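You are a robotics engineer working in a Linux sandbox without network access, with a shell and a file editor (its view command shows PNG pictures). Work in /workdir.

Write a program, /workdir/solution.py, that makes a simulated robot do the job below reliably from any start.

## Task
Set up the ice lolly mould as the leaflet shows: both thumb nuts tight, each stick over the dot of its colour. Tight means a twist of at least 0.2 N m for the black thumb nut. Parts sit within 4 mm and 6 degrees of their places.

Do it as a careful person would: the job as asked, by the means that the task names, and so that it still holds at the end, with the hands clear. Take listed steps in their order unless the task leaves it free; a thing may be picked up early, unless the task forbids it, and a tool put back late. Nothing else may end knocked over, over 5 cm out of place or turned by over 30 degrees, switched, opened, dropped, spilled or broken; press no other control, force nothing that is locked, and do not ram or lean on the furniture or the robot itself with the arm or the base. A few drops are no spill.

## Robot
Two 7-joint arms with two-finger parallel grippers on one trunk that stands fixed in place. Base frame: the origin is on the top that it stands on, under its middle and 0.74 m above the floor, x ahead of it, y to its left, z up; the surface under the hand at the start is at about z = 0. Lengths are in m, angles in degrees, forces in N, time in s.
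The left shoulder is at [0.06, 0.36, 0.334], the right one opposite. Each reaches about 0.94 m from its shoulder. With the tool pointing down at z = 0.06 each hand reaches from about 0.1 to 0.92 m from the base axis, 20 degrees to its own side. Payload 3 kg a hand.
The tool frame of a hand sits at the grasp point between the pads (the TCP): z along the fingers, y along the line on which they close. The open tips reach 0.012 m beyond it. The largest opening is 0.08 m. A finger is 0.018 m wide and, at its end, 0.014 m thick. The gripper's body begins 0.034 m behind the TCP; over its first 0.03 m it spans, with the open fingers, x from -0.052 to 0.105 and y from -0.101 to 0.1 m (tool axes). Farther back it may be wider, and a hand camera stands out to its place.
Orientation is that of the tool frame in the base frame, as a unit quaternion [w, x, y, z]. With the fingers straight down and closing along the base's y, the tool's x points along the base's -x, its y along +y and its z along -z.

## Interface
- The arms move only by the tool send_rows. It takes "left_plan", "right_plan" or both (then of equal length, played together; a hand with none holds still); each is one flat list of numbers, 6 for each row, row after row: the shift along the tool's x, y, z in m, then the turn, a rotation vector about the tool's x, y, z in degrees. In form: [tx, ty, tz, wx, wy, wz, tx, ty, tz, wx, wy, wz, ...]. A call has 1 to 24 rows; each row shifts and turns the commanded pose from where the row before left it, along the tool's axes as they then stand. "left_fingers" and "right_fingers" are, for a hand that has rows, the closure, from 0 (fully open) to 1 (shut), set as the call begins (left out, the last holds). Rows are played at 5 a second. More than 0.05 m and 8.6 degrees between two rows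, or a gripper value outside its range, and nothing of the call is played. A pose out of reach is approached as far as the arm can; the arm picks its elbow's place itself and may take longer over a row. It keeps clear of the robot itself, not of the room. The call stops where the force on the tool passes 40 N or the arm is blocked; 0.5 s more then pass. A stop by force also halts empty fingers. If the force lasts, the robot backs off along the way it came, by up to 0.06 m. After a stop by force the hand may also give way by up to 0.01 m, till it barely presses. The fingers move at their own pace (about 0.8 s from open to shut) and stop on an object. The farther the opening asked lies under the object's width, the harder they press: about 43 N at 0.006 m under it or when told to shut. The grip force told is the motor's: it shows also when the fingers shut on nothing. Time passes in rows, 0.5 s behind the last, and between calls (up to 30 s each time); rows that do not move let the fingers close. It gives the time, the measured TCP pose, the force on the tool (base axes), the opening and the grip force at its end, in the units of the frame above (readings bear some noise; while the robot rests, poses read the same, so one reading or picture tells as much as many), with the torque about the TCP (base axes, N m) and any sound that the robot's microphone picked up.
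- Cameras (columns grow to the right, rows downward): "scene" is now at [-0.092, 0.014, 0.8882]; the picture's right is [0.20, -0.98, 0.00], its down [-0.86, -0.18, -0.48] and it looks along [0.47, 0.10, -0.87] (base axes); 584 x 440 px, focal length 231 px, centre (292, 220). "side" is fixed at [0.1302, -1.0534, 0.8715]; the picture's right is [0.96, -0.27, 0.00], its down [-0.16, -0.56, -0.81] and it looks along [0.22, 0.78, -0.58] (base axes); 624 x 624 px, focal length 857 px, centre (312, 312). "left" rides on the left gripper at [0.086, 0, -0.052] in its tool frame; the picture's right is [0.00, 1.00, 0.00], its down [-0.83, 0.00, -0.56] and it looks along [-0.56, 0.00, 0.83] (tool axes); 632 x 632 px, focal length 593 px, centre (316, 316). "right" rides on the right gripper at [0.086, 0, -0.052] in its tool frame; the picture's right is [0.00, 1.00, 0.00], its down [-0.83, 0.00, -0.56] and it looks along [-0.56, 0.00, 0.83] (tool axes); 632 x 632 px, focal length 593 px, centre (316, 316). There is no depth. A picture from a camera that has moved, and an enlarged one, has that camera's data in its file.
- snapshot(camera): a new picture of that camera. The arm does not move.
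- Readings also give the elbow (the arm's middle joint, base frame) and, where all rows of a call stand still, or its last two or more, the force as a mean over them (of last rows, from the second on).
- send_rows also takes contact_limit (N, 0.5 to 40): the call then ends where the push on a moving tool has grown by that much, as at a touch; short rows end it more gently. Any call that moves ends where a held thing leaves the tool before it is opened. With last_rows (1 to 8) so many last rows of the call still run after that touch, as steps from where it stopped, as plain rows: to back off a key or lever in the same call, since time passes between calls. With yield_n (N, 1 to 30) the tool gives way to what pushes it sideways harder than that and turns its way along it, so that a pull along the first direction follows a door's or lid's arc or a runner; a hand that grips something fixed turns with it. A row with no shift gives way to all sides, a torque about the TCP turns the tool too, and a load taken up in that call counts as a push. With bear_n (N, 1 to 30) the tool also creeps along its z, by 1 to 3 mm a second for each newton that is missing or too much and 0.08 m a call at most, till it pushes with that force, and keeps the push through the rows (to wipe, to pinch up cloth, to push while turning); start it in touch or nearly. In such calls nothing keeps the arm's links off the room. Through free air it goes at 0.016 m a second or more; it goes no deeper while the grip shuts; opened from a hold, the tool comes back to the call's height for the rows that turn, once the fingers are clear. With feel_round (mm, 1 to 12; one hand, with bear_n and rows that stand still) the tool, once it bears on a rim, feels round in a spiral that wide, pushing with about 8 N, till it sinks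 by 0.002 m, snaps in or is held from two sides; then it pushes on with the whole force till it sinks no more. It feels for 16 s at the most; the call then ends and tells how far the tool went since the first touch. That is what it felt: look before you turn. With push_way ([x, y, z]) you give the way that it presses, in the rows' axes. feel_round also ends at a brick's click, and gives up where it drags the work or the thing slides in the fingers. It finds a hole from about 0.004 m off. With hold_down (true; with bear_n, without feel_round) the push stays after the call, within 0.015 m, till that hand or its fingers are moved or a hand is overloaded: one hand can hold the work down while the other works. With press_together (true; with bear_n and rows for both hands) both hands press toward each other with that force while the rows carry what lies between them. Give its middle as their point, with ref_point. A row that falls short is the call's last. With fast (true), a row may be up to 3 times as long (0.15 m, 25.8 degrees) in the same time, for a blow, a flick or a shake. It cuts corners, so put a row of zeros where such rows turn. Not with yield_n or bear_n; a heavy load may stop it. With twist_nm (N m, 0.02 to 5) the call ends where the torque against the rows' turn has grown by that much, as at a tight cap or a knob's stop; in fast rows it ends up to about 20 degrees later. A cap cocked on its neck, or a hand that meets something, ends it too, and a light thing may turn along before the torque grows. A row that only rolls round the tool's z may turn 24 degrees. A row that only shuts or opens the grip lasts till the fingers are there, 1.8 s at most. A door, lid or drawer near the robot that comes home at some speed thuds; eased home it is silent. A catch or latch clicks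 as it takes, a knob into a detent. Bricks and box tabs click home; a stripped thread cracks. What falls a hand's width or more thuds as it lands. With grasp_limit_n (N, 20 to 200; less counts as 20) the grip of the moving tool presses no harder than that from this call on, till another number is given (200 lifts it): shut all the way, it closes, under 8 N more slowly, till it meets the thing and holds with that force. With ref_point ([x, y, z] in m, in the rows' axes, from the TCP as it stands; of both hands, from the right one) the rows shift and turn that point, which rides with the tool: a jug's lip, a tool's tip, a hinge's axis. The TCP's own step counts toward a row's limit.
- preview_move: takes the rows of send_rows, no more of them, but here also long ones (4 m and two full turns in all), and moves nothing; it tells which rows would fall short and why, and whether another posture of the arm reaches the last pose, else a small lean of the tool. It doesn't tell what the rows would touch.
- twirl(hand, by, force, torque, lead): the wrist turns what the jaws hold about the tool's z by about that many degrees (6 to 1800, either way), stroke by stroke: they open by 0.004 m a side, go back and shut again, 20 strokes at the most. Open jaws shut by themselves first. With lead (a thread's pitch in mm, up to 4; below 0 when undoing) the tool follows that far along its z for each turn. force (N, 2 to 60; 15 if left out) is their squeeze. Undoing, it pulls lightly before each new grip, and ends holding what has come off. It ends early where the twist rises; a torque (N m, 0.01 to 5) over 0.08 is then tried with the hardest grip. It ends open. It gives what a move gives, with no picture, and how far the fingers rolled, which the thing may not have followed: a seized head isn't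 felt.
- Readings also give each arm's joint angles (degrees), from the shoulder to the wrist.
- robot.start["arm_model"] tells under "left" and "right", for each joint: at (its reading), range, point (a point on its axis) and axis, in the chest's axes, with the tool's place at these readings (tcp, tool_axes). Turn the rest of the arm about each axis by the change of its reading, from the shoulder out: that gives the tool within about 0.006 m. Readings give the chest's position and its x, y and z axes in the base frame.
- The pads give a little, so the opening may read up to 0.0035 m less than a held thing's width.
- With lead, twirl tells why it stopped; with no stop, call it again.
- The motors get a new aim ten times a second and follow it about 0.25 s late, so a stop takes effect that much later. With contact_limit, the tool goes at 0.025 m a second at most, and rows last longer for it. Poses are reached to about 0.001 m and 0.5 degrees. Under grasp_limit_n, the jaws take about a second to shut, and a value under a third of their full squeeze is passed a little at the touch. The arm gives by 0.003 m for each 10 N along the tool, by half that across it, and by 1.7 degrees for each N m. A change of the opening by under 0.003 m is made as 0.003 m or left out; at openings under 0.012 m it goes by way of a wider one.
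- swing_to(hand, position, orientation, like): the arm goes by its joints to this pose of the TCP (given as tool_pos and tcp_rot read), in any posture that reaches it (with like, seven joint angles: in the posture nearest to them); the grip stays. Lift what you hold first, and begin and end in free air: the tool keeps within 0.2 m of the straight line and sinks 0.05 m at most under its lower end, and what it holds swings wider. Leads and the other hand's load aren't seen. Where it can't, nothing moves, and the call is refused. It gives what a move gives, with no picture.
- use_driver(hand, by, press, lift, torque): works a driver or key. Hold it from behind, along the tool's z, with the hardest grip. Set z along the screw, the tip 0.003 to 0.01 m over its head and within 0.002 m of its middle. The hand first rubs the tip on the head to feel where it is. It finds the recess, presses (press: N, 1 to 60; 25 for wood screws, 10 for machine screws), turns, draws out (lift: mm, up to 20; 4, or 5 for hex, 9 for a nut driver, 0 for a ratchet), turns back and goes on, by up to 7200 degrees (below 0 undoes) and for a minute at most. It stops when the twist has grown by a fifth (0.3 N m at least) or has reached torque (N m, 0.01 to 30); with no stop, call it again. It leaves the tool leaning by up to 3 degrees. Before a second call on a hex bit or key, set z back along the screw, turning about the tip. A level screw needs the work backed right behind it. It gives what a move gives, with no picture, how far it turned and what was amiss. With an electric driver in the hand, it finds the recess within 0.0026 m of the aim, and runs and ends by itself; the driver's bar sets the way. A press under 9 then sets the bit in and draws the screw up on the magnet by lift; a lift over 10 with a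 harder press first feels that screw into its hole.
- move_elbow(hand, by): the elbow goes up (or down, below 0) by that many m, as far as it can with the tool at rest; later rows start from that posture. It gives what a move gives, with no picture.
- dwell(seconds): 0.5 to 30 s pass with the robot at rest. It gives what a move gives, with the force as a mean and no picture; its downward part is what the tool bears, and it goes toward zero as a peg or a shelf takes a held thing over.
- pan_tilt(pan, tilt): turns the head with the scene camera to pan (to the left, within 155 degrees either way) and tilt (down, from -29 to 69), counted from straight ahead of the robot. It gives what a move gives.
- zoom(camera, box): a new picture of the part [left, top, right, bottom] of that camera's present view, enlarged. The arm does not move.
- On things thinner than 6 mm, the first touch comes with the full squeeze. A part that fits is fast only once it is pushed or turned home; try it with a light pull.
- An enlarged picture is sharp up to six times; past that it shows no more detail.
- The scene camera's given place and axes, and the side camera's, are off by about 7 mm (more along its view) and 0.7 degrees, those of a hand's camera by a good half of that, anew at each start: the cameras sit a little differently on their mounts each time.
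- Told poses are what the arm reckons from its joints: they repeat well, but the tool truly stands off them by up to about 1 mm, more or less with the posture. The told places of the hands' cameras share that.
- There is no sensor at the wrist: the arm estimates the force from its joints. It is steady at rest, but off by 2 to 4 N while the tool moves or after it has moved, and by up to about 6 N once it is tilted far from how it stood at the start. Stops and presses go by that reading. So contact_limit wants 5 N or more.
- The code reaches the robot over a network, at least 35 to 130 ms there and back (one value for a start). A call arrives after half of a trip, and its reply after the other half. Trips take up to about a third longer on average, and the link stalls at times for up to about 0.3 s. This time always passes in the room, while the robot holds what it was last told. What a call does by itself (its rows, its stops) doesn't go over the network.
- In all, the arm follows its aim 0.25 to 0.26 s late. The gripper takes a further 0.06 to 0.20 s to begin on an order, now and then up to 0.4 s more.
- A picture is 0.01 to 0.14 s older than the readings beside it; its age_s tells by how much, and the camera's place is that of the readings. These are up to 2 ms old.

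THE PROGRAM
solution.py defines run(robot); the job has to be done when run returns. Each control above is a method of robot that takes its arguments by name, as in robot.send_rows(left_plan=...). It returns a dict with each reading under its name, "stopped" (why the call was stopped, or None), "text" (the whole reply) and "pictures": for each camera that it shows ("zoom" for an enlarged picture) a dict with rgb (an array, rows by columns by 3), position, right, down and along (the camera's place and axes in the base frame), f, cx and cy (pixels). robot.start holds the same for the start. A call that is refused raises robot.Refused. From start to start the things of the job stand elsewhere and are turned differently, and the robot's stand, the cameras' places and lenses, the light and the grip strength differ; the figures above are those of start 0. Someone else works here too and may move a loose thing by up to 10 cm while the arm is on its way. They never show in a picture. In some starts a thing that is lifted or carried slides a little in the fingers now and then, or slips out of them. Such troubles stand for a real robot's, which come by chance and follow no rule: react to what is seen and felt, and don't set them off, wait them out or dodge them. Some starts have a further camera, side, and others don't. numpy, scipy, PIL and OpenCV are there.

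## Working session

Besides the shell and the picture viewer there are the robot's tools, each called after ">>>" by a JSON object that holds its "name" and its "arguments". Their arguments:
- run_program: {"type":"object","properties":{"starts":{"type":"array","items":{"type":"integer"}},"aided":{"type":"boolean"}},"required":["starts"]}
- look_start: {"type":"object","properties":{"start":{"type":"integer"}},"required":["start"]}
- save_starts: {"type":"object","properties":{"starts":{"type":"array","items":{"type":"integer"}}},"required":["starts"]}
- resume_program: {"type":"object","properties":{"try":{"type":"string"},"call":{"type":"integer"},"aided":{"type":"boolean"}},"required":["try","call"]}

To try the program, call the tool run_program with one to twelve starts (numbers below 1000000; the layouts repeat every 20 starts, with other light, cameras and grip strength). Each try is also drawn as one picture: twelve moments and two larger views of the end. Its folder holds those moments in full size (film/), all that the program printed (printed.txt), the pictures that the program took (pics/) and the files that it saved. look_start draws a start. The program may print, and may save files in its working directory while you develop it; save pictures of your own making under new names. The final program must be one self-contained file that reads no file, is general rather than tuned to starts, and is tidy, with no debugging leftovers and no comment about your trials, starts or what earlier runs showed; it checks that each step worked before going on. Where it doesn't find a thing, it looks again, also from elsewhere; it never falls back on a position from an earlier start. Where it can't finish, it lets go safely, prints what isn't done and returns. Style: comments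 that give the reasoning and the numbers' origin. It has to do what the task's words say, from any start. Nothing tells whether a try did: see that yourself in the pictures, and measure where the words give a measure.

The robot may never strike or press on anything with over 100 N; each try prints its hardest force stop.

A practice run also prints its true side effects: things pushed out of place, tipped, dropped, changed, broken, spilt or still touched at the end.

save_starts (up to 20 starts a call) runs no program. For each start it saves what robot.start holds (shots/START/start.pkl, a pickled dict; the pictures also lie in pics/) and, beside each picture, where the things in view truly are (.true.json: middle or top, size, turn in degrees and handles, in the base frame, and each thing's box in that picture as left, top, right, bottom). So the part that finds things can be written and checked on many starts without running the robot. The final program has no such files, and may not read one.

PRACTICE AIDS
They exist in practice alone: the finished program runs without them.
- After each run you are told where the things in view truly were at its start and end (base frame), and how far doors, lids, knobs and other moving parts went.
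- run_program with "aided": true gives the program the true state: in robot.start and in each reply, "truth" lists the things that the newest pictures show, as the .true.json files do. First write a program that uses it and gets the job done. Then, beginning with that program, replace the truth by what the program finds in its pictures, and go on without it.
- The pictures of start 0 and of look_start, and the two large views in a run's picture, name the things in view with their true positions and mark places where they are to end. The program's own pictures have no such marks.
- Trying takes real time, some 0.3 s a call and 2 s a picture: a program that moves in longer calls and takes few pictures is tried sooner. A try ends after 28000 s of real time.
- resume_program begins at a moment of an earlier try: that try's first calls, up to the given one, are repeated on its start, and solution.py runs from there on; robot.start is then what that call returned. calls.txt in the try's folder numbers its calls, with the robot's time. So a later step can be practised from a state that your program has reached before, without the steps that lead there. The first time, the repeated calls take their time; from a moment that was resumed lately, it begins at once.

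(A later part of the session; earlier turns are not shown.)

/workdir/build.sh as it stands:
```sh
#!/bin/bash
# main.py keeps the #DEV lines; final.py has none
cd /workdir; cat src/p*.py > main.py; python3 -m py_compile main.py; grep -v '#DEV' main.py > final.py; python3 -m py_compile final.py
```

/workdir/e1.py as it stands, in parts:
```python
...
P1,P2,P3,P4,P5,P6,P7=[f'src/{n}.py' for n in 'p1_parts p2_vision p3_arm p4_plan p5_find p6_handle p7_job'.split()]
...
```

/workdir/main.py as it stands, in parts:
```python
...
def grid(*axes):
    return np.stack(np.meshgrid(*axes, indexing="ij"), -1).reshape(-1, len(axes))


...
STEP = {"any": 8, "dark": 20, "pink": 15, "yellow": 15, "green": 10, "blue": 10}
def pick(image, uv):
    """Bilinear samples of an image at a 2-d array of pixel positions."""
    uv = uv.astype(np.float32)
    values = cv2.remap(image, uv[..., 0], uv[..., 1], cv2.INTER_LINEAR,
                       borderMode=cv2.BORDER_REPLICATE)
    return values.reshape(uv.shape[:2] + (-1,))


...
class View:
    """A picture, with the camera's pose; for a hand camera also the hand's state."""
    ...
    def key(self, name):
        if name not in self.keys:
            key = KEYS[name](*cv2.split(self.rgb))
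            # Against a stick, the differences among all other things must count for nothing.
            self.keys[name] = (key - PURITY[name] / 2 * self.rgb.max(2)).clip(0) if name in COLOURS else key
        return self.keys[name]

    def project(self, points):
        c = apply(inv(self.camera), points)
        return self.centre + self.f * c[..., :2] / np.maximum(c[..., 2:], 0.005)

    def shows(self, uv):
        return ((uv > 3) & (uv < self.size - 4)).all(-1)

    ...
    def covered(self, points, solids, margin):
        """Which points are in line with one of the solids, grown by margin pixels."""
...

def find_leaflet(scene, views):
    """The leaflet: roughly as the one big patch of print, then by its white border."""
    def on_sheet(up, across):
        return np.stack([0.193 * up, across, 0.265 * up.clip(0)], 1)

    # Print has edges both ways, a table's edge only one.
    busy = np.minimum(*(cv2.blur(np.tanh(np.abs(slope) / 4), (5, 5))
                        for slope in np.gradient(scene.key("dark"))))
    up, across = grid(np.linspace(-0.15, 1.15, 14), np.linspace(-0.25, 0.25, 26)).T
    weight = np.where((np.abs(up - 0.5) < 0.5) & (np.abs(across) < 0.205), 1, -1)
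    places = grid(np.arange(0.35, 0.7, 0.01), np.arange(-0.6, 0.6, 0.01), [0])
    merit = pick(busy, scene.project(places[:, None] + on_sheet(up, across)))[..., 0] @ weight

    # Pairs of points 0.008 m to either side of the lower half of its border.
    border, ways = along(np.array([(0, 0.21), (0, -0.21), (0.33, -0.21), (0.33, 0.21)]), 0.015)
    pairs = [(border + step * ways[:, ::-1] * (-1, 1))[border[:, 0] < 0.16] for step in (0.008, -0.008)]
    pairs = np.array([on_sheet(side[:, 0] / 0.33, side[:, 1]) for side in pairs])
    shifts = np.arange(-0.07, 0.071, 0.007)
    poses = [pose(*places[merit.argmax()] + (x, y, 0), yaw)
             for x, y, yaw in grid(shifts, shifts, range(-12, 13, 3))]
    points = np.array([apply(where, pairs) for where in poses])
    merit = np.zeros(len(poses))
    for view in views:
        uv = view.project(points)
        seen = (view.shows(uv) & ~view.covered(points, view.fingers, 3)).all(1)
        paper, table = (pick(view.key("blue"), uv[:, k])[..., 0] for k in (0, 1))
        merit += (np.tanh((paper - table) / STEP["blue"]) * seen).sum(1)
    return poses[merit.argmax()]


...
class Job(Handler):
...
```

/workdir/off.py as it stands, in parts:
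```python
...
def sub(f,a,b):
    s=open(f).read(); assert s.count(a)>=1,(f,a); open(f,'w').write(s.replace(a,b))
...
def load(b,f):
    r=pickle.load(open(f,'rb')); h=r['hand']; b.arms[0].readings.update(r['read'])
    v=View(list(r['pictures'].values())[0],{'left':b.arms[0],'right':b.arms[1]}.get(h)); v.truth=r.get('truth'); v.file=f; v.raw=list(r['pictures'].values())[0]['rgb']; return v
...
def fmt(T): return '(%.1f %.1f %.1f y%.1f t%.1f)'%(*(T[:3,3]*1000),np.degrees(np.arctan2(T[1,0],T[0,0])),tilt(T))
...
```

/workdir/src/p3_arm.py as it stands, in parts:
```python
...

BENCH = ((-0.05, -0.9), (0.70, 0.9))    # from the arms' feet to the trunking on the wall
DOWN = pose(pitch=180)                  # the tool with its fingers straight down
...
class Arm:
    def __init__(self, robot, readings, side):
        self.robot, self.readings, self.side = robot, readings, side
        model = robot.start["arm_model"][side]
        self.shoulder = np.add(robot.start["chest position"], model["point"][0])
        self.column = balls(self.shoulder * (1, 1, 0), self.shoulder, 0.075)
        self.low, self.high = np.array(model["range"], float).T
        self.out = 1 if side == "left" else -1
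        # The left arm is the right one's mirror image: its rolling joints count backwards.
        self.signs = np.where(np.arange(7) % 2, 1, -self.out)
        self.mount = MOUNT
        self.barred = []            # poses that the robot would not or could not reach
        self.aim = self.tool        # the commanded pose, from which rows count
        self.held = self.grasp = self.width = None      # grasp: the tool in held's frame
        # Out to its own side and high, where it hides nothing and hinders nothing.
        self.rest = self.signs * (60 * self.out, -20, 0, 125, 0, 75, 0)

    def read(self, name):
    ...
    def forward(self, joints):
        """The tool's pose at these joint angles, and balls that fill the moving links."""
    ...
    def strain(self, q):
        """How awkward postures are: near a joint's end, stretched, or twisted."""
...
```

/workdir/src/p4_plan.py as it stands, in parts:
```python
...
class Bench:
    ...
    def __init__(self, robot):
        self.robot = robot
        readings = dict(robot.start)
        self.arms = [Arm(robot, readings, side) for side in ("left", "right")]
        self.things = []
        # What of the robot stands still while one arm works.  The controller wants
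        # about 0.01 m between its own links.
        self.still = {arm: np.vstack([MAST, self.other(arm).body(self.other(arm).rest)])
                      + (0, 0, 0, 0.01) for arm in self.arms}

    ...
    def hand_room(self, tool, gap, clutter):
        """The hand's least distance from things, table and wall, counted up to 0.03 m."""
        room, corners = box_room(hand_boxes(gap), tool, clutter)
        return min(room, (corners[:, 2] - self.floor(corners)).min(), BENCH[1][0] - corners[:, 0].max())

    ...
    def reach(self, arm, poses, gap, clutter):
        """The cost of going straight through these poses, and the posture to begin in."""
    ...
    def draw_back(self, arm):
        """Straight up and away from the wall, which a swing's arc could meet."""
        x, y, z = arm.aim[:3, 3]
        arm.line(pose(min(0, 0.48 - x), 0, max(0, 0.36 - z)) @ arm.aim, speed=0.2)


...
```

```bash
cd /workdir && cat src/p6*.py src/p7*.py
```

```text
# ---------------------------------------------------------------- handling parts

CARRY_Z = 0.15      # a carried part's foot clears the tallest thing, a seated stick
SPREAD = 0.016      # the fingers' opening beyond a part's width as they come down on it
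RELEASE = 0.009     # and as they let go, which fits between two seated sticks
HOVER = 0.003       # a part's foot over the mouth of its seat while it is lined up


class Grip:
    """A way to hold a part.  The hand may lean, but only about the line of its pads.

    at: a pose in the part's frame, with y along that line.  The fingers' corners come
    down to its origin, and go past it sideways by no more than past.
    """

    def __init__(self, at, lean, width, cost=0.0, past=1.0):
        c, s = np.cos(np.radians(lean)), np.sin(np.radians(lean))
        aside = np.sign(s) * max(0, 0.012 * abs(s) + 0.009 * abs(c) - past)
        self.tool = at @ pose(aside, 0, 0.012 * c + 0.009 * abs(s)) @ DOWN @ pose(pitch=lean)
        self.at, self.lean, self.width = at, lean, width
        self.cost = cost + abs(lean) / 15


# Close to its own foot an arm reaches the table only with the hand leaning.  A part
# that lies is taken at 40 to 50 degrees, since the hand can then lean back as far to
# stand it up.  The grips beyond 60 degrees serve to lay it down somewhere better.
LEANS = (0, 10, -10, 20, -20, 25, -25, 30, -30, 40, -40, 45, -45, 50, -50, 60, -60)
ACROSS = (70, -70, 90, -90, 110, -110, 130, -130)
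GRIPS = {
    # By the band over the flange.  Only the narrow ends are free between seated cups.
    CUP: [Grip(pose(0, 0, -0.011, yaw), lean, 0.045, 0, 0.011)
          for yaw in (0, 180) for lean in LEANS + ACROSS[:4]]
    + [Grip(pose(0, 0, -0.011, yaw), lean, 0.023, 0.5) for yaw in (90, 270) for lean in LEANS + ACROSS[:4]]
    + [Grip(pose(0, 0, -0.06, yaw), lean, width, 0, 0.007) for lean in ACROSS
       for yaw, width in ((0, 0.0415), (180, 0.0415), (90, 0.0205), (270, 0.0205))],
    # The tips end just short of the underside, which comes to lie on the cups' rims.
    # At the bar's middle the palm would meet the sticks in the tray.
    BAR: [Grip(pose(x, 0, -0.0068, yaw), lean, 0.03, abs(x) / 0.06 + 5 * (abs(x) > 0.06))
          for x in (0, 0.03, -0.03, 0.06, -0.06, 0.1, -0.1) for yaw in (0, 180)
          for lean in (0, 15, -15, 30, -30, 45, -45)],
    NUT: [Grip(pose(0, 0, -0.013, yaw), lean, 0.026, 0, 0.012)
          for yaw in range(0, 360, 15) for lean in LEANS[:-2]],
    # By the handle's faces; lying flat it offers only the edges of handle and blade.
    **dict.fromkeys(STICKS.values(), [
        Grip(pose(0, 0, -0.02, yaw), lean, 0.006, 0, 0.005 if abs(lean) > 35 else 1)
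        for yaw in (90, 270) for lean in LEANS + ACROSS] + [
        Grip(pose(0, 0, z, yaw), lean, width, 1, 0.0027) for yaw in (0, 180)
        for z, width, leans in ((-0.026, 0.013, LEANS[9:] + ACROSS[:6]),
                                (-0.068, 0.0095, ACROSS), (-0.1, 0.0095, ACROSS)) for lean in leans])}
GRIPS = {shape: sorted(grips, key=lambda grip: grip.cost) for shape, grips in GRIPS.items()}


class Way:
    """How an arm gets down to a part's pose with a grip, and up again the same way."""

    def __init__(self, cost, arm, grip, where, top, joints):
        self.cost, self.arm, self.grip, self.where = cost, arm, grip, where
        self.top, self.joints = top, joints     # the tool and the posture at its upper end


class Seat:
    """A part's place in a base: it goes in by deep, and may be off by play as it enters."""

    def __init__(self, base, index, local, deep, play):
        self.base, self.index, self.local, self.deep, self.play = base, index, local, deep, play

    def goals(self, shape):
        """All parts fit either way round, and a nut any way."""
        return [self.base.pose @ self.local @ pose(yaw=yaw)
                for yaw in range(0, 360, 30 if shape is NUT else 180)]


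def cheapest(ways):
    return sorted(filter(None, ways), key=lambda way: way.cost)


class Handler(Scout):
    """Takes parts up and sets them down."""

    def way(self, arm, grip, thing, where, spread, clutter, deep=0.03):
        """The way to a pose whose lowest stretch, deep, is plumb; None if there is none."""
        tool = where @ grip.tool
        if tool[2, 2] > -0.3 or self.hand_room(tool, grip.width + spread, clutter) < 0.0004:
            return None
        rise = max(CARRY_Z - apply(where, thing.shape.corners)[:, 2].min(), deep + 0.03)
        low = raised(tool, deep)
        # Backing off along the fingers keeps the part in the camera's view.
        tops = [low @ pose(z=(rise - deep) / tool[2, 2]), raised(tool, rise)]
        for extra, top in enumerate(tops[:1] if near(*tops, 0.01, 1) else tops):
            between = [(1 - t) * top + t * low for t in np.linspace(0, 1, 4)]
            if min(load_room(thing.shape, T @ inv(grip.tool), clutter) for T in between) < 0.004:
                continue
            cost, joints = self.reach(arm, [*between, raised(tool, 0.015), tool],
                                      grip.width + spread, clutter)
            if joints is not None:
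                return Way(cost + grip.cost + extra, arm, grip, where, top, joints)
        return None

    def pickups(self, thing):
        """A function that gives the way of an arm and a grip to a loose part."""
        clutter = self.clutter(but=[thing])
        return functools.cache(lambda arm, grip: self.way(arm, grip, thing, thing.pose, SPREAD, clutter))

    def see(self, thing, views):
        """Correct a loose part's pose from close pictures; the newest must show it there."""
        shape = thing.shape
        slack = (0.004, 0.004, 0.001, 2, 3, 4) if shape in STICKS.values() else ON_ITS_FOOT
        floor = self.floor(thing.pose[:3, 3]) - 0.002
        where, score = fit(shape, thing.pose, views[-1:], slack, 25, floor=floor)
        log('see', shape.name, fmt(thing.pose), fmt(where), round(score, 2), looks_right(shape, where, views[-1]))  #DEV
        if score < 0.5 or not looks_right(shape, where, views[-1]):
            raise Trouble(f"the {shape.name} is not where it was")
        # Two heights of view give its height too, unless it was moved between them.
        if len(views) > 1 and apart(where, thing.pose)[0] < 0.003:
            where = fit(shape, thing.pose, views, slack, 15, floor=floor)[0]
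            log('   both', fmt(where))  #DEV
        thing.pose = where

    def pick_up(self, thing, way):
        arm, grip, name = way.arm, way.grip, thing.shape.name
        arm.fingers(grip.width + SPREAD)
        self.travel(arm, way.joints)
        views = [arm.look()]
        if views[0].shows(views[0].project(apply(thing.pose, grip.tool[:3, 3]))):
            self.see(thing, views)
        # A last look from just above it, since it may be moved at any time.
        arm.line(raised(thing.pose @ grip.tool, 0.035), 0.12)
        self.see(thing, views + [arm.look()])
        if apart(thing.pose, way.where)[0] > 0.012:
            raise Trouble(f"the {name} has been moved")
        if not arm.line(thing.pose @ grip.tool, 0.025, touch=8):
            arm.barred.append(thing.pose @ grip.tool)
            raise Trouble(f"the fingers met something on the way to the {name}")
        arm.fingers(0)
        if not -0.0035 < arm.gap - grip.width < 0.002:      # the pads give by up to 3.5 mm
            arm.fingers(grip.width + SPREAD)
            raise Trouble(f"the fingers did not close squarely on the {name}")
        # The pads have drawn it to their middle and squared it.
        held = inv(arm.tool) @ thing.pose @ grip.tool
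        arm.grasp = grip.tool @ inv(pose(held[0, 3], 0, held[2, 3], pitch=rotvec(held)[1]))
        arm.held, arm.width = thing, grip.width
        arm.line(raised(arm.aim, 0.03), 0.05)
        arm.line(way.top)

    def see_held(self, view):
        """Measure how the part sits in the fingers, which fix all but a slide between them."""
        arm = view.arm
        shape, grasp = arm.held.shape, arm.grasp
        if shape in STICKS.values():        # it may have swivelled: find where its colour ends
            def ending(swivel):
                where = view.tool @ pose(pitch=swivel) @ inv(grasp)
                corner = np.copysign(0.00475, apply(inv(where), view.camera[:3, 3])[1]) * (arm.width < 0.008)
                before, beyond = (view.share(apply(where, grid([0], [corner], -shape.depth + way * np.arange(1, 9))),
                                             shape.key) for way in (0.0015, -0.0015))
                return before - beyond - abs(swivel) / 100

            grasp = grasp @ pose(pitch=-max(np.arange(-20, 20, 0.5), key=ending))
        where, score = settle(shape, [view], lambda six: view.tool @ nudge(six) @ inv(grasp),
                              (0.002, 0.0007, 0.001, 1, 3, 1), 25)
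        log('held', shape.name, (1000 * (inv(view.tool) @ where @ arm.grasp)[:3, 3]).round(1), rotvec(inv(view.tool) @ where @ arm.grasp).round(1), round(score, 2))  #DEV
        # A cup or a nut shows too little of itself to better the grip as it was taken.
        slid = not near(where @ grasp, view.tool, 0.003, 4)
        if score > 0.5 and (slid or shape not in (CUP, NUT)):
            arm.held.pose, arm.grasp = where, inv(where) @ view.tool
            view.load = arm.held.solids()

    def see_base(self, base, views):
        """The pose of the thing that takes a part, as the arm that took the views finds it."""
        blockers = self.blockers(but=[self.frame, base, *self.all(CUP, LEAFLET)])
        blockers += [apply(cup.pose, solid) for cup in self.all(CUP) for solid in CUP.solids[:2]
                     if base is self.frame and cup.seat is not None]
        where, score = fit(base.shape, base.pose, views, (0.003, 0.003, 0.0007, 0.15, 0.15, 1), 20, blockers)
        log('base', base.shape.name, fmt(base.pose), fmt(where), round(score, 2))  #DEV
        if score < 0.4:
            raise Trouble(f"the {base.shape.name} is not where it was")
        return where

    def line_up(self, arm, seat, goal):
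        """Bring the held part to stand just over its seat, by eye; returns the seat's pose."""
        base, thing = seat.base, arm.held
        local = inv(base.pose) @ goal
        if thing.shape is BAR:      # from straight above, the bar hides the frame
            for aside in (arm.aim @ pose(y=0.06), arm.aim @ pose(y=-0.06)):
                if self.hand_room(aside, arm.gap, self.clutter()) > 0.015 and arm.can_go(aside):
                    arm.line(aside)
                    break
        corners = thing.shape.corners
        foot = corners[corners[:, 2] < 0.001 - thing.shape.depth]
        views = []
        for attempt in range(7):
            views = views[:1] + [arm.look()]
            self.see_held(views[-1])
            goal = self.see_base(base, views) @ local
            wanted = raised(goal, seat.deep + HOVER)
            miss = apply(wanted, foot) - apply(thing.pose, foot)
            log('miss', (np.abs(miss).max(0) * 1000).round(2))  #DEV
            # The arm settles within about 0.5 mm by chance, so ask for less with each try.
            if (norm(miss[:, :2], axis=1).max() < seat.play * (0.5 + 0.1 * attempt)
                    and np.abs(miss[:, 2]).max() < HOVER / 2):
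                break
            # After a short step, friction holds the joints about as far off their aim as before.
            lag = inv(views[-1].tool) @ arm.aim if np.abs(miss).max() < 0.005 else np.eye(4)
            arm.line(wanted @ arm.grasp @ nudge(0.7 * np.r_[lag[:3, 3], rotvec(lag)]), 0.08)
        return goal

    def height(self, arm, goal):
        """How far the held part still is over a pose."""
        return (arm.tool - goal @ arm.grasp)[2, 3]

    def lower(self, arm, goal, height, speed):
        """Go plumb down to this height over the goal, or to a touch before that."""
        return arm.line(raised(arm.aim, height - self.height(arm, goal)), speed, touch=6)

    def feel_in(self, arm):
        """Bear on the rim of a hole and feel round for it."""
        reply = arm.call("send_rows", bear_n=8, feel_round=4, push_way=(-arm.tool[2, :3]).tolist(),
                         **{f"{arm.side}_plan": [0.0] * 12})
        arm.aim = arm.tool
        return reply

    def insert(self, arm, seat, goal):
        """Line the held part up and lower it into its seat; returns the seat's pose."""
        for attempt in range(3):
            found = self.line_up(arm, seat, goal)
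            # Slowly at the mouth: a stop comes 0.25 s late, which is 2 mm or 7 N at this pace.
            entered = self.lower(arm, found, max(0, seat.deep - 0.008), 0.008)
            log('entry', entered, round(1000 * (seat.deep - self.height(arm, found)), 1))  #DEV
            if not entered and arm.held.shape is NUT:
                self.feel_in(arm)
                entered = self.height(arm, found) < seat.deep - 0.0015
                log('felt', entered, round(1000 * (seat.deep - self.height(arm, found)), 1))  #DEV
            if entered:
                # The last millimetre it sinks by itself, and centres as it does.
                if seat.deep > 0.01:
                    self.lower(arm, found, 0.001, 0.025)
                log('lowered', fmt(inv(found) @ arm.tool @ inv(arm.grasp)))  #DEV
                return found
            arm.line(raised(arm.aim, 0.035), 0.05)
        raise Trouble(f"the {arm.held.shape.name} does not go in")

    def let_go(self, way):
        """Open the fingers a little and go back up."""
        arm = way.arm
        arm.held.pose, arm.held = way.where, None
        arm.fingers(arm.width + RELEASE)
        arm.line(raised(arm.aim, 0.03), 0.05)
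        arm.line(way.top)

    def spare_places(self, thing, clutter):
        """Upright poses on the bare table with room all round, the handiest first."""
        shape = thing.shape
        spots = grid(np.arange(0.15, 0.62, 0.03), np.arange(self.ends[0] + 0.12, self.ends[1] - 0.12, 0.03))
        # An arm works best about 0.45 m from its shoulder.
        awkward = sum((norm(spots - arm.shoulder[:2], axis=1) - 0.45) ** 2 for arm in self.arms)
        taken = np.zeros((0, 2))
        for spot in spots[np.argsort(awkward)]:
            if norm(taken - spot, axis=1).min(initial=1) > 0.07:
                for yaw in range(0, 360, 30):
                    where = pose(*spot, shape.depth, yaw)
                    if load_room(shape, where, clutter) > 0.015:
                        taken = np.vstack([taken, spot])
                        yield where

    def set_down(self, way):
        """Stand the held part on the table."""
        arm, thing = way.arm, way.arm.held
        self.travel(arm, way.joints)
        self.see_held(arm.look())
        arm.line(raised(way.where, 0.015) @ arm.grasp)
        self.see_held(arm.look())
        arm.line(way.where @ arm.grasp, 0.01, touch=5)
        self.let_go(way)


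# ---------------------------------------------------------------- the job

LEAD = 1.25             # mm a turn: the studs are M8
LEAD_IN = 0.004         # how far a nut drops over a stud before its thread bites
TORQUE = 0.32           # N m: the 0.2 asked for, and a margin for the arm's estimate
NUT_Z = BAR_Z + NUT.depth


class Job(Handler):
    def seats(self, shape):
        """The free seats for parts of one shape."""
        taken = [thing.seat for thing in self.all(shape)]
        if shape is CUP:        # its foot is 4 mm narrower than the pocket on each side
            seats = [Seat(self.frame, i, pose(x, 0, RIM_Z), DECK_Z + CUP.depth - RIM_Z, 0.002)
                     for i, x in enumerate(PLACES)]
        elif shape is BAR:      # the studs' chamfers catch it within 1.5 mm
            seats = [Seat(self.frame, 0, pose(z=BAR_Z), STUD_Z - RIM_Z, 0.001)]
        elif shape is NUT:
            seats = [Seat(self.frame, i, pose(x, 0, STUD_Z + NUT.depth - LEAD_IN), LEAD_IN, 0.001)
                     for i, x in enumerate(STUDS)]
        else:                   # the slots are 1.6 mm bigger than the blade, both ways
            seats = [Seat(self.all(BAR)[0], i, pose(x, 0, HANDLE), shape.depth - HANDLE, 0.0007)
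                     for i, x in enumerate(PLACES) if self.dots[i] == shape.key]
        return [seat for seat in seats if seat.index not in taken]

    def transfer(self, thing, pickups, seat):
        """The cheapest pair of ways that takes a part to a seat with one grip."""
        clutter = self.clutter(but=[thing])
        best = np.inf, None, None
        for grip, arm in itertools.product(GRIPS[thing.shape], self.arms):
            up = 2 * grip.cost < best[0] - 0.5 and pickups(arm, grip)
            if up and up.cost + grip.cost < best[0] - 0.5:
                for down in cheapest(self.way(arm, grip, thing, goal, RELEASE, clutter, seat.deep + 0.01)
                                     for goal in seat.goals(thing.shape))[:1]:
                    best = min(best, (up.cost + down.cost, up, down), key=lambda entry: entry[0])
        return best

    def detour(self, thing, pickups, seat):
        """Ways to a spare place from which some grip takes the part on to its seat."""
        clutter = self.clutter(but=[thing])
        pickups = cheapest(pickups(arm, grip) for arm in self.arms for grip in GRIPS[thing.shape])
        finals = cheapest(self.way(arm, grip, thing, seat.goals(thing.shape)[0], RELEASE, clutter,
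                                   seat.deep + 0.01)
                          for arm in self.arms for grip in GRIPS[thing.shape])

        def best_at(where, ways, spread):
            pairs = [(way, self.way(way.arm, way.grip, thing, where, spread, clutter)) for way in ways[:3]]
            return min(((a.cost + b.cost, a, b) for a, b in pairs if b), key=lambda entry: entry[0],
                       default=(np.inf, None, None))

        best = np.inf, None, None
        for count, where in enumerate(self.spare_places(thing, clutter) if pickups and finals else []):
            cost, up, down = best_at(where, pickups, RELEASE)
            if cost < best[0]:
                cost += best_at(where, finals, SPREAD)[0]
                best = min(best, (cost, up, down), key=lambda entry: entry[0])
            if count > 36 and best[1]:
                break
        return best[1:]

    def advance(self, shape):
        """Seat one loose part of a shape, or else bring one to a better place."""
        save(self)  #DEV
        things, seats = self.loose(shape), self.seats(shape)
        if not things:
            raise Trouble(f"no loose {shape.name} was found")
        pickups = [self.pickups(thing) for thing in things]
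        plans = [[self.transfer(thing, ups, seat) for seat in seats] for thing, ups in zip(things, pickups)]
        # Pair all parts and seats, so that an easy move doesn't use up a part that a hard seat needs.
        costs = np.array([[min(plan[0], 30) for plan in row] for row in plans])
        for i, j in sorted(zip(*linear_sum_assignment(costs)), key=lambda pair: costs[pair]):
            _, up, down = plans[i][j]
            if up:
                log('PLAN', shape.name, up.arm.side, round(up.cost, 1), round(down.cost, 1), fmt(up.grip.tool), seats[j].index, fmt(things[i].pose))  #DEV
                self.pick_up(things[i], up)
                return self.put_in(seats[j], down)
            up, down = self.detour(things[i], pickups[i], seats[j])
            if up:
                log('DETOUR', shape.name, up.arm.side, round(up.cost, 1), round(down.cost, 1), fmt(up.grip.tool), fmt(things[i].pose), fmt(down.where))  #DEV
                self.pick_up(things[i], up)
                return self.set_down(down)
        raise Trouble(f"no hand gets at the {shape.name}")

    def put_in(self, seat, way):
        arm, thing = way.arm, way.arm.held
        self.travel(arm, way.joints)
        way.where = self.insert(arm, seat, way.where)
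        self.let_go(way)
        # The bar may hang on the studs for a while; the nuts then press it down.
        self.confirm(thing, way.where, [arm.look()], 0.014 if thing.shape is BAR else 0.004)
        thing.seat = seat.index

    def confirm(self, thing, where, views, tolerance):
        """Check by eye that no corner of a part is farther than this from its place."""
        shape = thing.shape
        slack = (0.001, 0.001, 0.005, 1, 2, 1) if shape is BAR else (0.002, 0.002, 0.002, 1, 1, 2)
        found, score = fit(shape, where, views, slack, 25, floor=BAR_Z if shape in STICKS.values() else 0)
        off = norm(apply(found, shape.solids[0]) - apply(where, shape.solids[0]), axis=1).max()
        log('confirm', shape.name, fmt(inv(where) @ found), round(1000 * off, 1), round(score, 2))  #DEV
        if score < 0.35 or off > tolerance:
            log('NOT CONFIRMED')  #DEV
            pass

    def tighten(self, nut):
        """Run a nut down its stud, with the hand plumb over it, until the twist has risen."""
        save(self)  #DEV
        clutter = self.clutter(but=[nut])
        ways = cheapest(self.way(arm, grip, nut, nut.pose, SPREAD, clutter)
                        for arm in self.arms for grip in GRIPS[NUT] if tilt(grip.tool) > 179)
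        for way in ways:        # a stroke rolls the hand on by up to half a turn
            strokes = [nut.pose @ way.grip.tool @ pose(yaw=roll) for roll in range(0, 181, 15)]
            way.cost += sum(min(10, self.reach(way.arm, strokes[:count], 0.04, clutter)[0])
                            for count in (7, 10, 13))
        if not ways:
            raise Trouble("no hand gets over the thumb nut")
        way = cheapest(ways)[0]
        arm = way.arm
        log('TIGHTEN', arm.side, round(way.cost, 1), way.joints.round())  #DEV
        arm.fingers(way.grip.width + SPREAD)
        self.travel(arm, way.joints)
        self.move_frame(level(self.see_base(self.frame, [arm.look()]), 0))
        nut.pose[:2, 3] = apply(self.frame.pose, (STUDS[nut.seat], 0, 0))[:2]
        arm.line(raised(nut.pose @ way.grip.tool, 0.02))
        if not arm.line(raised(nut.pose @ way.grip.tool, 0.002), 0.02, touch=8):
            raise Trouble("the fingers met something on the way to the thumb nut")
        # From the lead-in to the bar it is 8 mm, or 6.4 turns; a call lasts for two or three.
        for _ in range(5):
            reply = arm.call("twirl", hand=arm.side, by=1800, torque=TORQUE, lead=LEAD)
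            if reply["stopped"]:
                break
        arm.aim = arm.tool
        arm.line(raised(arm.aim, 0.045), 0.05)
        view = arm.look()
        self.move_frame(level(self.see_base(self.frame, [view]), 0))
        nut.pose[2, 3] = NUT_Z
        self.confirm(nut, nut.pose, [view], 0.003)
        if "rose to the torque" not in (reply["stopped"] or ""):
            raise Trouble("the thumb nut did not get tight")
        self.tight.append(nut)

    def undone(self):
        """What is left to do, in the leaflet's order, each with the step that does it."""
        left = []
        for shape, count in COUNTS.items():
            missing = count - len(self.all(shape)) + len(self.loose(shape))
            if shape is NUT:
                left += [("a thumb nut is not tight", self.tighten, nut) for nut in self.all(NUT)
                         if nut.seat is not None and nut not in self.tight]
            left += [(f"a {shape.name} is not in its place", self.advance, shape)] * missing
        return left

    def recover(self):
        """After a trouble: lift the hands, put down what they hold and look again."""
        for arm in self.arms:
            if arm.aim[2, 3] < 0.25:
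                arm.line(raised(arm.aim, 0.07), 0.05)
            if arm.held:
                return
        self.review()

    def work(self):
        self.tight = []
        self.survey()
        self.finish()

    def finish(self):
        troubles = 0
        while self.undone():
            _, step, what = self.undone()[0]
            try:
                self.robot.tag = getattr(what, 'name', 'twirl').split()[-1]  #DEV
                step(what)
            except Trouble as trouble:
                print("Trouble:", trouble)
                log('TROUBLE', trouble)  #DEV
                self.robot.tag = 'review'  #DEV
                troubles += 1
                if troubles > 3 or any(arm.held for arm in self.arms):
                    raise
                self.recover()
```

```bash
cd /workdir && cat off.py sol_stat.py sol_dev.py t4.py t4k.py tr ln
```

```text
"""offline helpers"""
import pickle,glob,time,sys,re
from main import *
import main
np.set_printoptions(precision=3,suppress=True,linewidth=170)
def sub(f,a,b):
    s=open(f).read(); assert s.count(a)>=1,(f,a); open(f,'w').write(s.replace(a,b))
class FakeRobot:
    Refused=Exception
    def __init__(s,run): s.start=pickle.load(open(f'{run}/start.pkl','rb'))
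def load(b,f):
    r=pickle.load(open(f,'rb')); h=r['hand']; b.arms[0].readings.update(r['read'])
    v=View(list(r['pictures'].values())[0],{'left':b.arms[0],'right':b.arms[1]}.get(h)); v.truth=r.get('truth'); v.file=f; v.raw=list(r['pictures'].values())[0]['rgb']; return v
def views(b,run,tag): return [load(b,f) for f in sorted(glob.glob(f'{run}/snap*_{tag}.pkl'))]
def fmt(T): return '(%.1f %.1f %.1f y%.1f t%.1f)'%(*(T[:3,3]*1000),np.degrees(np.arctan2(T[1,0],T[0,0])),tilt(T))
def draw(v,items,scale=1,blockers=()):
    im=cv2.resize(v.raw,None,fx=scale,fy=scale,interpolation=cv2.INTER_CUBIC)
    for sh,T in items:
        p,w=v.edges(sh,T,blockers)
        for u in (v.project(apply(T,p))+0.5)*scale-0.5: cv2.circle(im,tuple(np.rint(u).astype(int).tolist()),0 if scale<2 else 1,(255,0,0),-1)
    return im[::-1,::-1].copy() if v.arm else im
def show(ims,cols=3,f='v/a.png'):
    h=max(i.shape[0] for i in ims); w=max(i.shape[1] for i in ims); M=np.zeros((h*((len(ims)+cols-1)//cols),w*cols,3),'u1')
    for k,i in enumerate(ims): M[k//cols*h:k//cols*h+i.shape[0],k%cols*w:k%cols*w+i.shape[1]]=i
    cv2.imwrite(f,M[...,::-1])
def terr(T,truth,name):
    d=[np.array(t['centre'][:2])-T[:2,3] for t in truth if t['name'].endswith(name)]
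    return round(1000*min(map(norm,d)),1) if d else None
def resurvey(run):
    """repeat the survey's reckoning on the saved pictures of a run"""
    b=Job(FakeRobot(run)); A=views(b,run,'survey')+views(b,run,'scene')+views(b,run,'frame'); sc=[v for v in A if not v.arm][0]; A=[v for v in A if v.arm]
    V=[v for v in A if v.tool[2,3]>.45]
    b.things=[Thing(LEAFLET,find_leaflet(sc,V))]
    b.frame=Thing(FRAME,level(best_fit(FRAME,V,pose(),UNCALIBRATED,b.blockers()),0)); b.things.append(b.frame); W=[]
    for a in b.arms[::-1]:
        L=[v for v in A if v.arm is a and v not in V]+[None]*4; b.view_of=lambda *x:L.pop(0)
        W+=b.calibrate(a,[v for v in V if v.arm is a])
    b.read_dots(W)
    b.ends=b.table_ends(V); b.find_boards(V); return b,V,sc
import dev
def at(run,n):
    """job state as last saved before call n, and the view of call n"""
    run=glob.glob(f'runs/{run:03d}_*')[0] if isinstance(run,int) else run
    b=Job(FakeRobot(run)); dev.restore(b,[f for f in sorted(glob.glob(run+'/state*')) if int(f[-8:-4])<=n][-1])
    return b,load(b,glob.glob(f'{run}/snap{n:04d}_*')[0])
import sys,traceback,os
os.environ['OMP_NUM_THREADS']='1'
sys.path.insert(0,'/workdir')
from main import *
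import dev
def closeups(b,robot,t):
    robot.tag='fallen'; n=0
    for yaw in (0,90,-90,45,-45,135,-135):
        for a in sorted(b.arms,key=lambda a:abs(norm(a.shoulder[:2]-t['centre'][:2])-.4)):
            if n<3 and b.view_of(a,np.array(t['centre']),yaw,.26,(5,20,34,50)): n+=1; break
def run(robot):
    robot=dev.Proxy(robot); b=Job(robot); robot.tag='survey'; b.tight=[]; n=0; seen=set()
    try:
      b.survey()
      while b.undone() and n<10:
        _,step,what=b.undone()[0]
        try:
            robot.tag=getattr(what,'name','twirl').split()[-1]; step(what)
        except Trouble as e:
            log('TROUBLE',e); n+=1; robot.tag='review'
            if any(a.held for a in b.arms): break
            if str(e).startswith('no '):
                if what is BAR: break
                if what in COUNTS: COUNTS[what]-=1; b.things=[t for t in b.things if t not in b.loose(what)]
                else: b.tight.append(what)
                continue
            b.recover(); robot.snapshot(camera='scene')
            for t in robot.truth:
                if t.get('tilt',0)>12 and tuple(t['centre']) not in seen:
                    seen.add(tuple(t['centre'])); log('FALLEN',t); closeups(b,robot,t)
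    except Exception: log(traceback.format_exc()); print(traceback.format_exc()[-200:])
import sys,traceback
sys.path.insert(0,'/workdir')
from main import *
import dev
def run(robot):
    robot=dev.Proxy(robot); b=Job(robot); robot.tag='survey'
    try: b.work()
    except Exception: log(traceback.format_exc()); print(traceback.format_exc()[-300:])
# offline: is there a direct plan for each step of each layout?
from off import *
import json
def world(s):
    class R: Refused=Exception; start=pickle.load(open(f'shots/{s}/start.pkl','rb'))
    b=Job(R); T=json.load(open(f'shots/{s}/pics/000_scene.true.json'))['things']
    g=lambda n:[t for t in T if t['name'].endswith(n)]
    P=lambda t,z:pose(*t['centre'][:2],z,t['yaw'])
    b.frame=Thing(FRAME,P(g('frame')[0],0)); bar=P(g('bar')[0],.038); tray=bar@pose(0,.09,-.018,-90)
    cy=tray[1,3]+0.3
    b.things=[b.frame,Thing(BAR,bar),Thing(TRAY,tray),Thing(LEAFLET,pose(.533,cy,0)),Thing(HOLDER,pose(.345,cy+.33,.02))]
    b.things+=[Thing(CUP,P(t,t['foot_top_z'][1])) for t in g('cup') if t['tilt']<10]+[Thing(NUT,P(t,.035)) for t in g('nut')]
    b.things+=[Thing(STICKS[c],tray@pose(x,y,.086)) for (x,y),c in zip(TRAY_SLOTS,'yellow yellow pink pink green green'.split())]
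    b.dots=[COLOURS[k] for k in (0,1,2,0,2,1)]; b.ends=(cy-.65,cy+.65); return b
if __name__=='__main__':
  for s in map(int,sys.argv[1:]):
    b=world(s); t=time.time(); out=[]
    for sh,n in COUNTS.items():
        for _ in range(n):
            p=b.plan(sh)
            if not p:
                out.append('['+sh.name+' NONE]')
                if b.loose(sh): th=b.loose(sh)[0]; i,seat,_=b.seats(sh)[0]; th.seat=i; th.pose=b.frame.pose@seat
                continue
            c,th,up,down,i,deep=p; th.seat=i; th.pose=raised(down.where,-0.008*(sh is NUT))
            out.append('%s%.0f/%.1f'%(up.arm.side[0],180-tilt(up.grip.tool),c))
        out.append('|')
    print(s,*out,'%.0fs'%(time.time()-t),flush=True)
# kinematics-only run of the whole job
from t4 import *
import main
def swing(a,q):
    a.aim=a.forward(q)[0]; a.q=q; a.n+=1
def line(a,goal,speed=0,touch=None):
    for t in np.linspace(0,1,6)[1:]:
        Q=a.postures(a.aim@nudge(t*np.array(a.rows(a.aim,goal,1)))); Q=Q[((Q>a.low+2)&(Q<a.high-2)).all(1)]
        if not len(Q): raise Trouble('short')
        a.q=Q[np.abs(Q-a.q).max(1).argmin()]
    a.aim=goal; return True
Arm.swing=swing; Arm.line=line; Arm.fingers=lambda a,g,f=0:setattr(a,'g',g)
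def pick_up(b,th,w):
    a=w.arm; a.g=w.grip.width+SPREAD; b.travel(a,w.joints); a.held,a.grasp,a.width,a.g=th,w.grip.tool,w.grip.width,w.grip.width
    out.append('%s%.0f/%.1f'%(a.side[0],180-tilt(w.grip.tool),w.cost))
def put_in(b,seat,w): th=w.arm.held; b.travel(w.arm,w.joints); th.pose=w.where; th.seat=seat.index; w.arm.held=None; out[-1]+='+%.1f'%w.cost
def set_down(b,w,*x): th=w.arm.held; b.travel(w.arm,w.joints); th.pose=w.where; w.arm.held=None; out[-1]+='>%.1f'%w.cost
Job.pick_up=pick_up; Job.put_in=put_in; Job.set_down=set_down; Job.confirm=lambda *a:None; Job.see_base=lambda b,base,v:base.pose
Arm.look=lambda a:None; Arm.call=lambda a,c,**k:{'stopped':'rose to the torque'}
main.log=lambda *a: out.append('T%s%.1f'%(a[1][0],a[2])) if a[0]=='TIGHTEN' else None
P=(Arm.tool,Arm.joints,Arm.gap)
for s in map(int,sys.argv[1:]):
    Arm.tool,Arm.joints,Arm.gap=P
    b=world(s); b.tight=[]; t=time.time(); out=[]
    Arm.tool=property(lambda a:a.aim); Arm.joints=property(lambda a:a.q); Arm.gap=property(lambda a:a.g)
    for a in b.arms: a.n=0; a.g=.08; swing(a,a.rest)
    bad=0; last=None
    while b.undone() and bad<4:
        _,step,what=b.undone()[0]
        if isinstance(what,Shape) and what is not last: out.append('|'); last=what
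        try: step(what)
        except Trouble as e:
            out.append(f'[{e}]'); bad+=1
            for a in b.arms: a.held=None
    print(s,*out,'%d swings %.0fs'%(sum(a.n for a in b.arms),time.time()-t),flush=True)
#!/bin/bash
# troubles of a batch, with the plan before each
for d in runs/$1_*; do echo "== $d"; grep -E '^(PLAN|DETOUR|TIGHTEN|TROUBLE|FALLEN|NOT CONF|PUSH)|^  #' $d/log.txt | awk '/^  #/{n=$1;next} /^(PLAN|DETOUR|TIGHTEN|PUSH)/{p=$0; sub(/ \(.*/,"",p);next} {print n, "[" p "]", $0; p=""}' | sed 's/TROUBLE //; s/; the commanded.*//' | uniq -f1 -c | cut -c7-${W:-190}; done
#!/bin/bash
# ln RUN from to : log lines between call numbers
awk -v a=$2 -v b=$3 '/^  #/{n=substr($1,2)+0} n>=a&&n<=b' runs/$1/log.txt | grep -v -e snapshot -e '^  File' -e '^    ' | sed 's/: the force on the tool changed by as much.*//; s/; the commanded.*//; s/send_rows/rows/; s/grasp_limit_n/lim/; s/, / /g; s/ ([0-9]*)//' | sed "s/^  //" | cut -c1-${W:-230}
```

View /workdir/start0/pics/000_side.png

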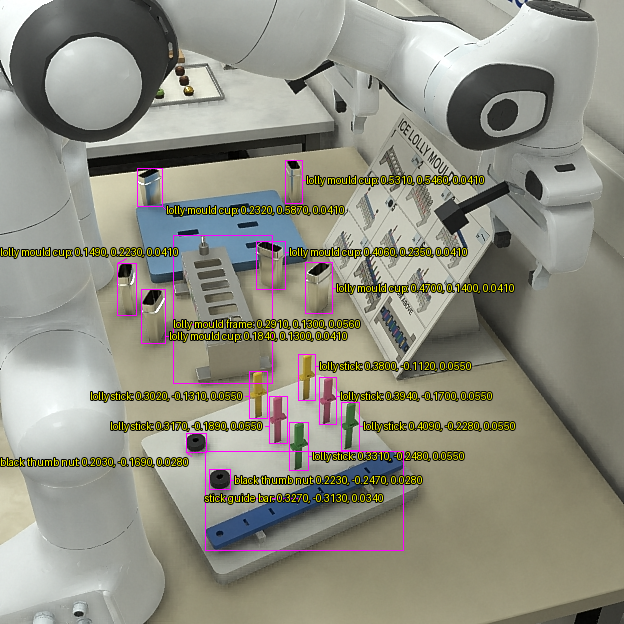

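```bash
cd /workdir && ./tr 017; ls runs | tail -20; ls runs/017_start9 | head -30; python3 - <<'E'
import json
for s in range(20):
    T=json.load(open(f'/workdir/shots/{s}/pics/000_scene.true.json'))['things']
    g=lambda n:[t for t in T if t['name'].endswith(n)]
    import pickle
    st=pickle.load(open(f'/workdir/shots/{s}/start.pkl','rb'))
    print(s,'frame',g('frame')[0]['centre'][:2],g('frame')[0]['yaw'],'nuts',[t['centre'][:2] for t in g('nut')],'L',st['left_tool_pos'],'R',st['right_tool_pos'])
E
```

```text
== runs/017_start1
1 #310 [TIGHTEN left 36.3 [-152.  -73. -102.   75.  -70.   83.  -92.]] the left arm has no clear way
1 #342 [TIGHTEN left 35.3 [ 28.  74.  78.  76. -71.  83. -77.]] NOT CONFIRMED
1 #342 [] the thumb nut did not get tight
== runs/017_start11
1 #138 [PLAN cup right 3.2 0.0] swing_to was refused: it found no way there; nothing moved
== runs/017_start12
0 #160 [PLAN cup left 2.2 1.4] the cup is not where it was
== runs/017_start16
== runs/017_start17
1 #155 [PLAN cup left 2.6 2.6] the cup is not where it was
1 #176 [] FALLEN {'name': 'lolly mould cup', 'centre': [0.171, 0.469, 0.021], 'size': [0.029, 0.051, 0.082], 'yaw': -179.0, 'tilt': 75, 'foot_top_z': [-0.007, 0.048]}
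8 #190 [PLAN cup left 2.6 2.6] the cup is not where it was
1 #397 [PLAN cup right 0.7 1.3] the cup is not where it was
== runs/017_start18
== runs/017_start19
1 #123 [PLAN cup left 0.0 4.0] the left arm fell short: None
== runs/017_start2
1 #62 [PLAN cup left 0.0 0.0] the cup slipped out of the fingers
9 #187 [PLAN cup left 2.2 1.8] the cup is not where it was
== runs/017_start4
1 #305 [PLAN thumb nut right 7.4 1.7] the right arm fell short: None
2 #334 [PLAN thumb nut right 8.0 1.7] the right arm fell short: None
1 #386 [] no hand gets at the thumb nut
== runs/017_start5
1 #137 [PLAN cup left 2.1 2.8] the cup is not where it was
9 #163 [PLAN cup left 2.3 2.8] the cup is not where it was
== runs/017_start6
1 #328 [PLAN thumb nut right 0.1 1.9] NOT CONFIRMED
1 #340 [TIGHTEN left 12.7 [ 53. -56. -66. 170. -60.  61.  72.]] the frame is not where it was
== runs/017_start9
1 #279 [PLAN thumb nut left 2.1 0.7] NOT CONFIRMED
1 #301 [PLAN thumb nut right 5.5 2.0] the thumb nut is not where it was
1 #324 [] no hand gets at the thumb nut
1 #538 [PLAN green stick right 1.5 1.4] the green stick does not go in
010_start7
011_start7
012_start7
013_start7
014_start7
015_start7
016_start0
016_start7
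017_start1
017_start11
017_start12
017_start16
017_start17
017_start18
017_start19
017_start2
017_start4
017_start5
017_start6
017_start9
calls.txt
film
film.png
log.txt
pics
printed.txt
snap0006_survey.pkl
snap0009_survey.pkl
snap0012_survey.pkl
snap0015_survey.pkl
snap0019_survey.pkl
snap0022_survey.pkl
snap0025_survey.pkl
snap0028_survey.pkl
snap0031_survey.pkl
snap0034_survey.pkl
snap0037_survey.pkl
snap0042_survey.pkl
snap0045_survey.pkl
snap0048_survey.pkl
snap0052_survey.pkl
snap0056_cup.pkl
snap0059_cup.pkl
snap0066_cup.pkl
snap0069_cup.pkl
snap0076_cup.pkl
snap0080_cup.pkl
snap0083_cup.pkl
snap0090_cup.pkl
snap0093_cup.pkl
0 frame [0.291, 0.13] -90.0 nuts [[0.203, -0.169], [0.223, -0.247]] L [0.5527, 0.2513, 0.3077] R [0.5867, -0.2962, 0.3473]
1 frame [0.281, -0.211] -88.0 nuts [[0.228, -0.468], [0.244, -0.547]] L [0.5371, -0.08, 0.2932] R [0.3271, -0.4429, 0.3467]
2 frame [0.315, 0.151] 5.0 nuts [[0.236, -0.025], [0.215, -0.102]] L [0.3906, 0.4403, 0.3851] R [0.6339, 0.0134, 0.3041]
3 frame [0.22, 0.016] 16.0 nuts [[0.226, -0.201], [0.234, -0.28]] L [0.5676, 0.2705, 0.3562] R [0.5609, -0.2108, 0.2995]
4 frame [0.254, -0.137] -7.0 nuts [[0.266, -0.322], [0.238, -0.397]] L [0.5561, -0.0594, 0.2972] R [0.4668, -0.5104, 0.3248]
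5 frame [0.201, 0.149] -172.0 nuts [[0.207, -0.042], [0.208, -0.122]] L [0.4356, 0.4313, 0.3479] R [0.4842, -0.0257, 0.3289]
6 frame [0.35, 0.23] -90.0 nuts [[0.236, 0.002], [0.222, -0.077]] L [0.4478, 0.5223, 0.324] R [0.563, 0.1057, 0.3584]
7 frame [0.297, 0.0] -93.0 nuts [[0.265, -0.222], [0.266, -0.302]] L [0.6526, 0.0886, 0.2852] R [0.4699, -0.3819, 0.2901]
8 frame [0.31, 0.203] -91.0 nuts [[0.228, -0.039], [0.224, -0.119]] L [0.3717, 0.4275, 0.3006] R [0.6217, 0.0324, 0.3355]
9 frame [0.268, -0.126] -179.0 nuts [[0.259, -0.33], [0.236, -0.407]] L [0.5428, -0.0329, 0.2969] R [0.4614, -0.516, 0.3854]
10 frame [0.234, 0.119] -132.0 nuts [[0.278, -0.097], [0.279, -0.177]] L [0.5452, 0.415, 0.296] R [0.5336, -0.1168, 0.2952]
11 frame [0.262, -0.105] -149.0 nuts [[0.236, -0.344], [0.243, -0.423]] L [0.5295, 0.0109, 0.3121] R [0.4653, -0.4393, 0.2891]
12 frame [0.347, 0.206] -90.0 nuts [[0.186, -0.026], [0.175, -0.105]] L [0.4268, 0.5296, 0.3724] R [0.4843, 0.034, 0.3272]
13 frame [0.352, -0.016] -169.0 nuts [[0.275, -0.216], [0.262, -0.295]] L [0.629, 0.1863, 0.3055] R [0.5575, -0.3753, 0.3456]
14 frame [0.342, -0.119] 175.0 nuts [[0.277, -0.293], [0.248, -0.368]] L [0.5565, 0.0618, 0.2907] R [0.4919, -0.3811, 0.3478]
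15 frame [0.325, -0.175] -90.0 nuts [[0.267, -0.42]] L [0.5561, -0.0652, 0.3305] R [0.4111, -0.5402, 0.374]
16 frame [0.365, -0.234] -87.0 nuts [[0.191, -0.477], [0.177, -0.555]] L [0.5502, -0.0842, 0.2794] R [0.4204, -0.5549, 0.3508]
17 frame [0.31, 0.219] 0.0 nuts [[0.172, -0.033], [0.202, -0.107]] L [0.4324, 0.5134, 0.3427] R [0.5546, 0.1002, 0.3062]
18 frame [0.16, -0.134] 3.0 nuts [[0.249, -0.319], [0.25, -0.399]] L [0.5733, -0.0295, 0.3386] R [0.5727, -0.3603, 0.3383]
19 frame [0.272, 0.221] -143.0 nuts [[0.192, -0.073], [0.225, -0.146]] L [0.3731, 0.4727, 0.3461] R [0.5363, 0.055, 0.2835]
```

```bash
cd /workdir && export OMP_NUM_THREADS=1 && cat > e2.py <<'E'
from e1 import *
sub(P3,'''BENCH = ((-0.05, -0.9), (0.70, 0.9))    # from the arms' feet to the trunking on the wall''','''BENCH = ((-0.08, -0.9), (0.76, 0.9))    # the most that the table can span, from the arms' feet on''')
sub(P3,'''        # Out to its own side and high, where it hides nothing and hinders nothing.
        self.rest = self.signs * (60 * self.out, -20, 0, 125, 0, 75, 0)
''','''        # Out to its own side and high, where it hides nothing, and with the bulge of
        # its shoulder turned away from where the other arm may have to reach.
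        self.rest = np.array([30.0, -15, -95, 116, -15, 75, 0])
''')
sub(P4,'BENCH[1][0]','self.wall')
sub(P4,'''        self.things = []
''','''        self.things = []
        self.wall = 0.6         # how far ahead the arms may go; cautious until it is measured
''')
sub(P4,'min(0, 0.48 - x)','min(0, self.wall - 0.22 - x)')
sub(P5,'def find_leaflet(','''def find_back_edge(views):
    """How far ahead the table ends, where its beige gives way to the wall's grey; or None."""
    xs, ys = np.arange(0.62, 0.85, 0.004), np.arange(-0.9, 0.9, 0.01)
    merit = np.zeros(len(xs))
    for view in views:
        points = grid(xs, ys, [0]).reshape(len(xs), -1, 3)
        before, beyond = (view.project(points + (step, 0, 0)) for step in (-0.012, 0.012))
        seen = view.shows(before) & view.shows(beyond) & ~view.covered(points, view.fingers, 8)
        step = (pick(view.key("blue"), beyond) - pick(view.key("blue"), before))[..., 0]
        merit += (np.tanh(step / STEP["blue"]) * seen).sum(1)
    return xs[np.convolve(merit, np.ones(5), "same").argmax()] if merit.max() > 15 else None     # 0.15 m of it


def find_leaflet(''')
E
python3 e2.py && ./build.sh && cat > t1.py <<'E'
from off import *
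for s in range(20):
    class R: Refused=Exception; start=pickle.load(open(f'shots/{s}/start.pkl','rb'))
    b=Job(R); P=R.start['pictures']
    V=[View(P[a.side],a) for a in b.arms]; S=View(P['scene'])
    print(s,[find_back_edge([v]) for v in V],find_back_edge([S]),find_back_edge(V),find_back_edge(V+[S]))
a=b.arms[1]; print(fmt(a.forward(a.rest)[0]), a.strain(a.rest)); a=b.arms[0]; print(fmt(a.forward(a.rest)[0]))
E
python3 t1.py | sed 's/np.float64//g; s/0000000*[0-9]*//g'
```

```text
0 [None, (0.736)] 0.732 0.732 0.732
1 [None, (0.744)] 0.736 0.74 0.736
2 [(0.744), (0.736)] 0.736 0.74 0.736
3 [(0.736), (0.736)] 0.736 0.736 0.736
4 [None, (0.736)] 0.724 0.732 0.728
5 [(0.732), (0.736)] 0.736 0.732 0.732
6 [(0.74), (0.632)] 0.72 0.74 0.728
7 [None, (0.744)] 0.744 0.744 0.744
8 [(0.74), (0.736)] 0.736 0.736 0.736
9 [(0.632), (0.74)] 0.736 0.74 0.736
10 [(0.744), (0.74)] 0.748 0.74 0.744
11 [None, (0.744)] 0.72 0.744 0.728
12 [(0.732), (0.744)] 0.736 0.736 0.736
13 [None, (0.74)] 0.736 0.736 0.736
14 [None, (0.736)] 0.74 0.736 0.736
15 [None, (0.74)] 0.736 0.74 0.74
16 [None, (0.684)] 0.684 0.688 0.684
17 [(0.74), (0.688)] 0.736 0.744 0.74
18 [None, (0.74)] 0.716 0.74 0.72
19 [(0.736), (0.736)] 0.732 0.736 0.736
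(236.3 -843.9 317.7 y122.0 t168.5) 1.860431776016192
(236.3 844.1 317.7 y-122.0 t168.5)
```

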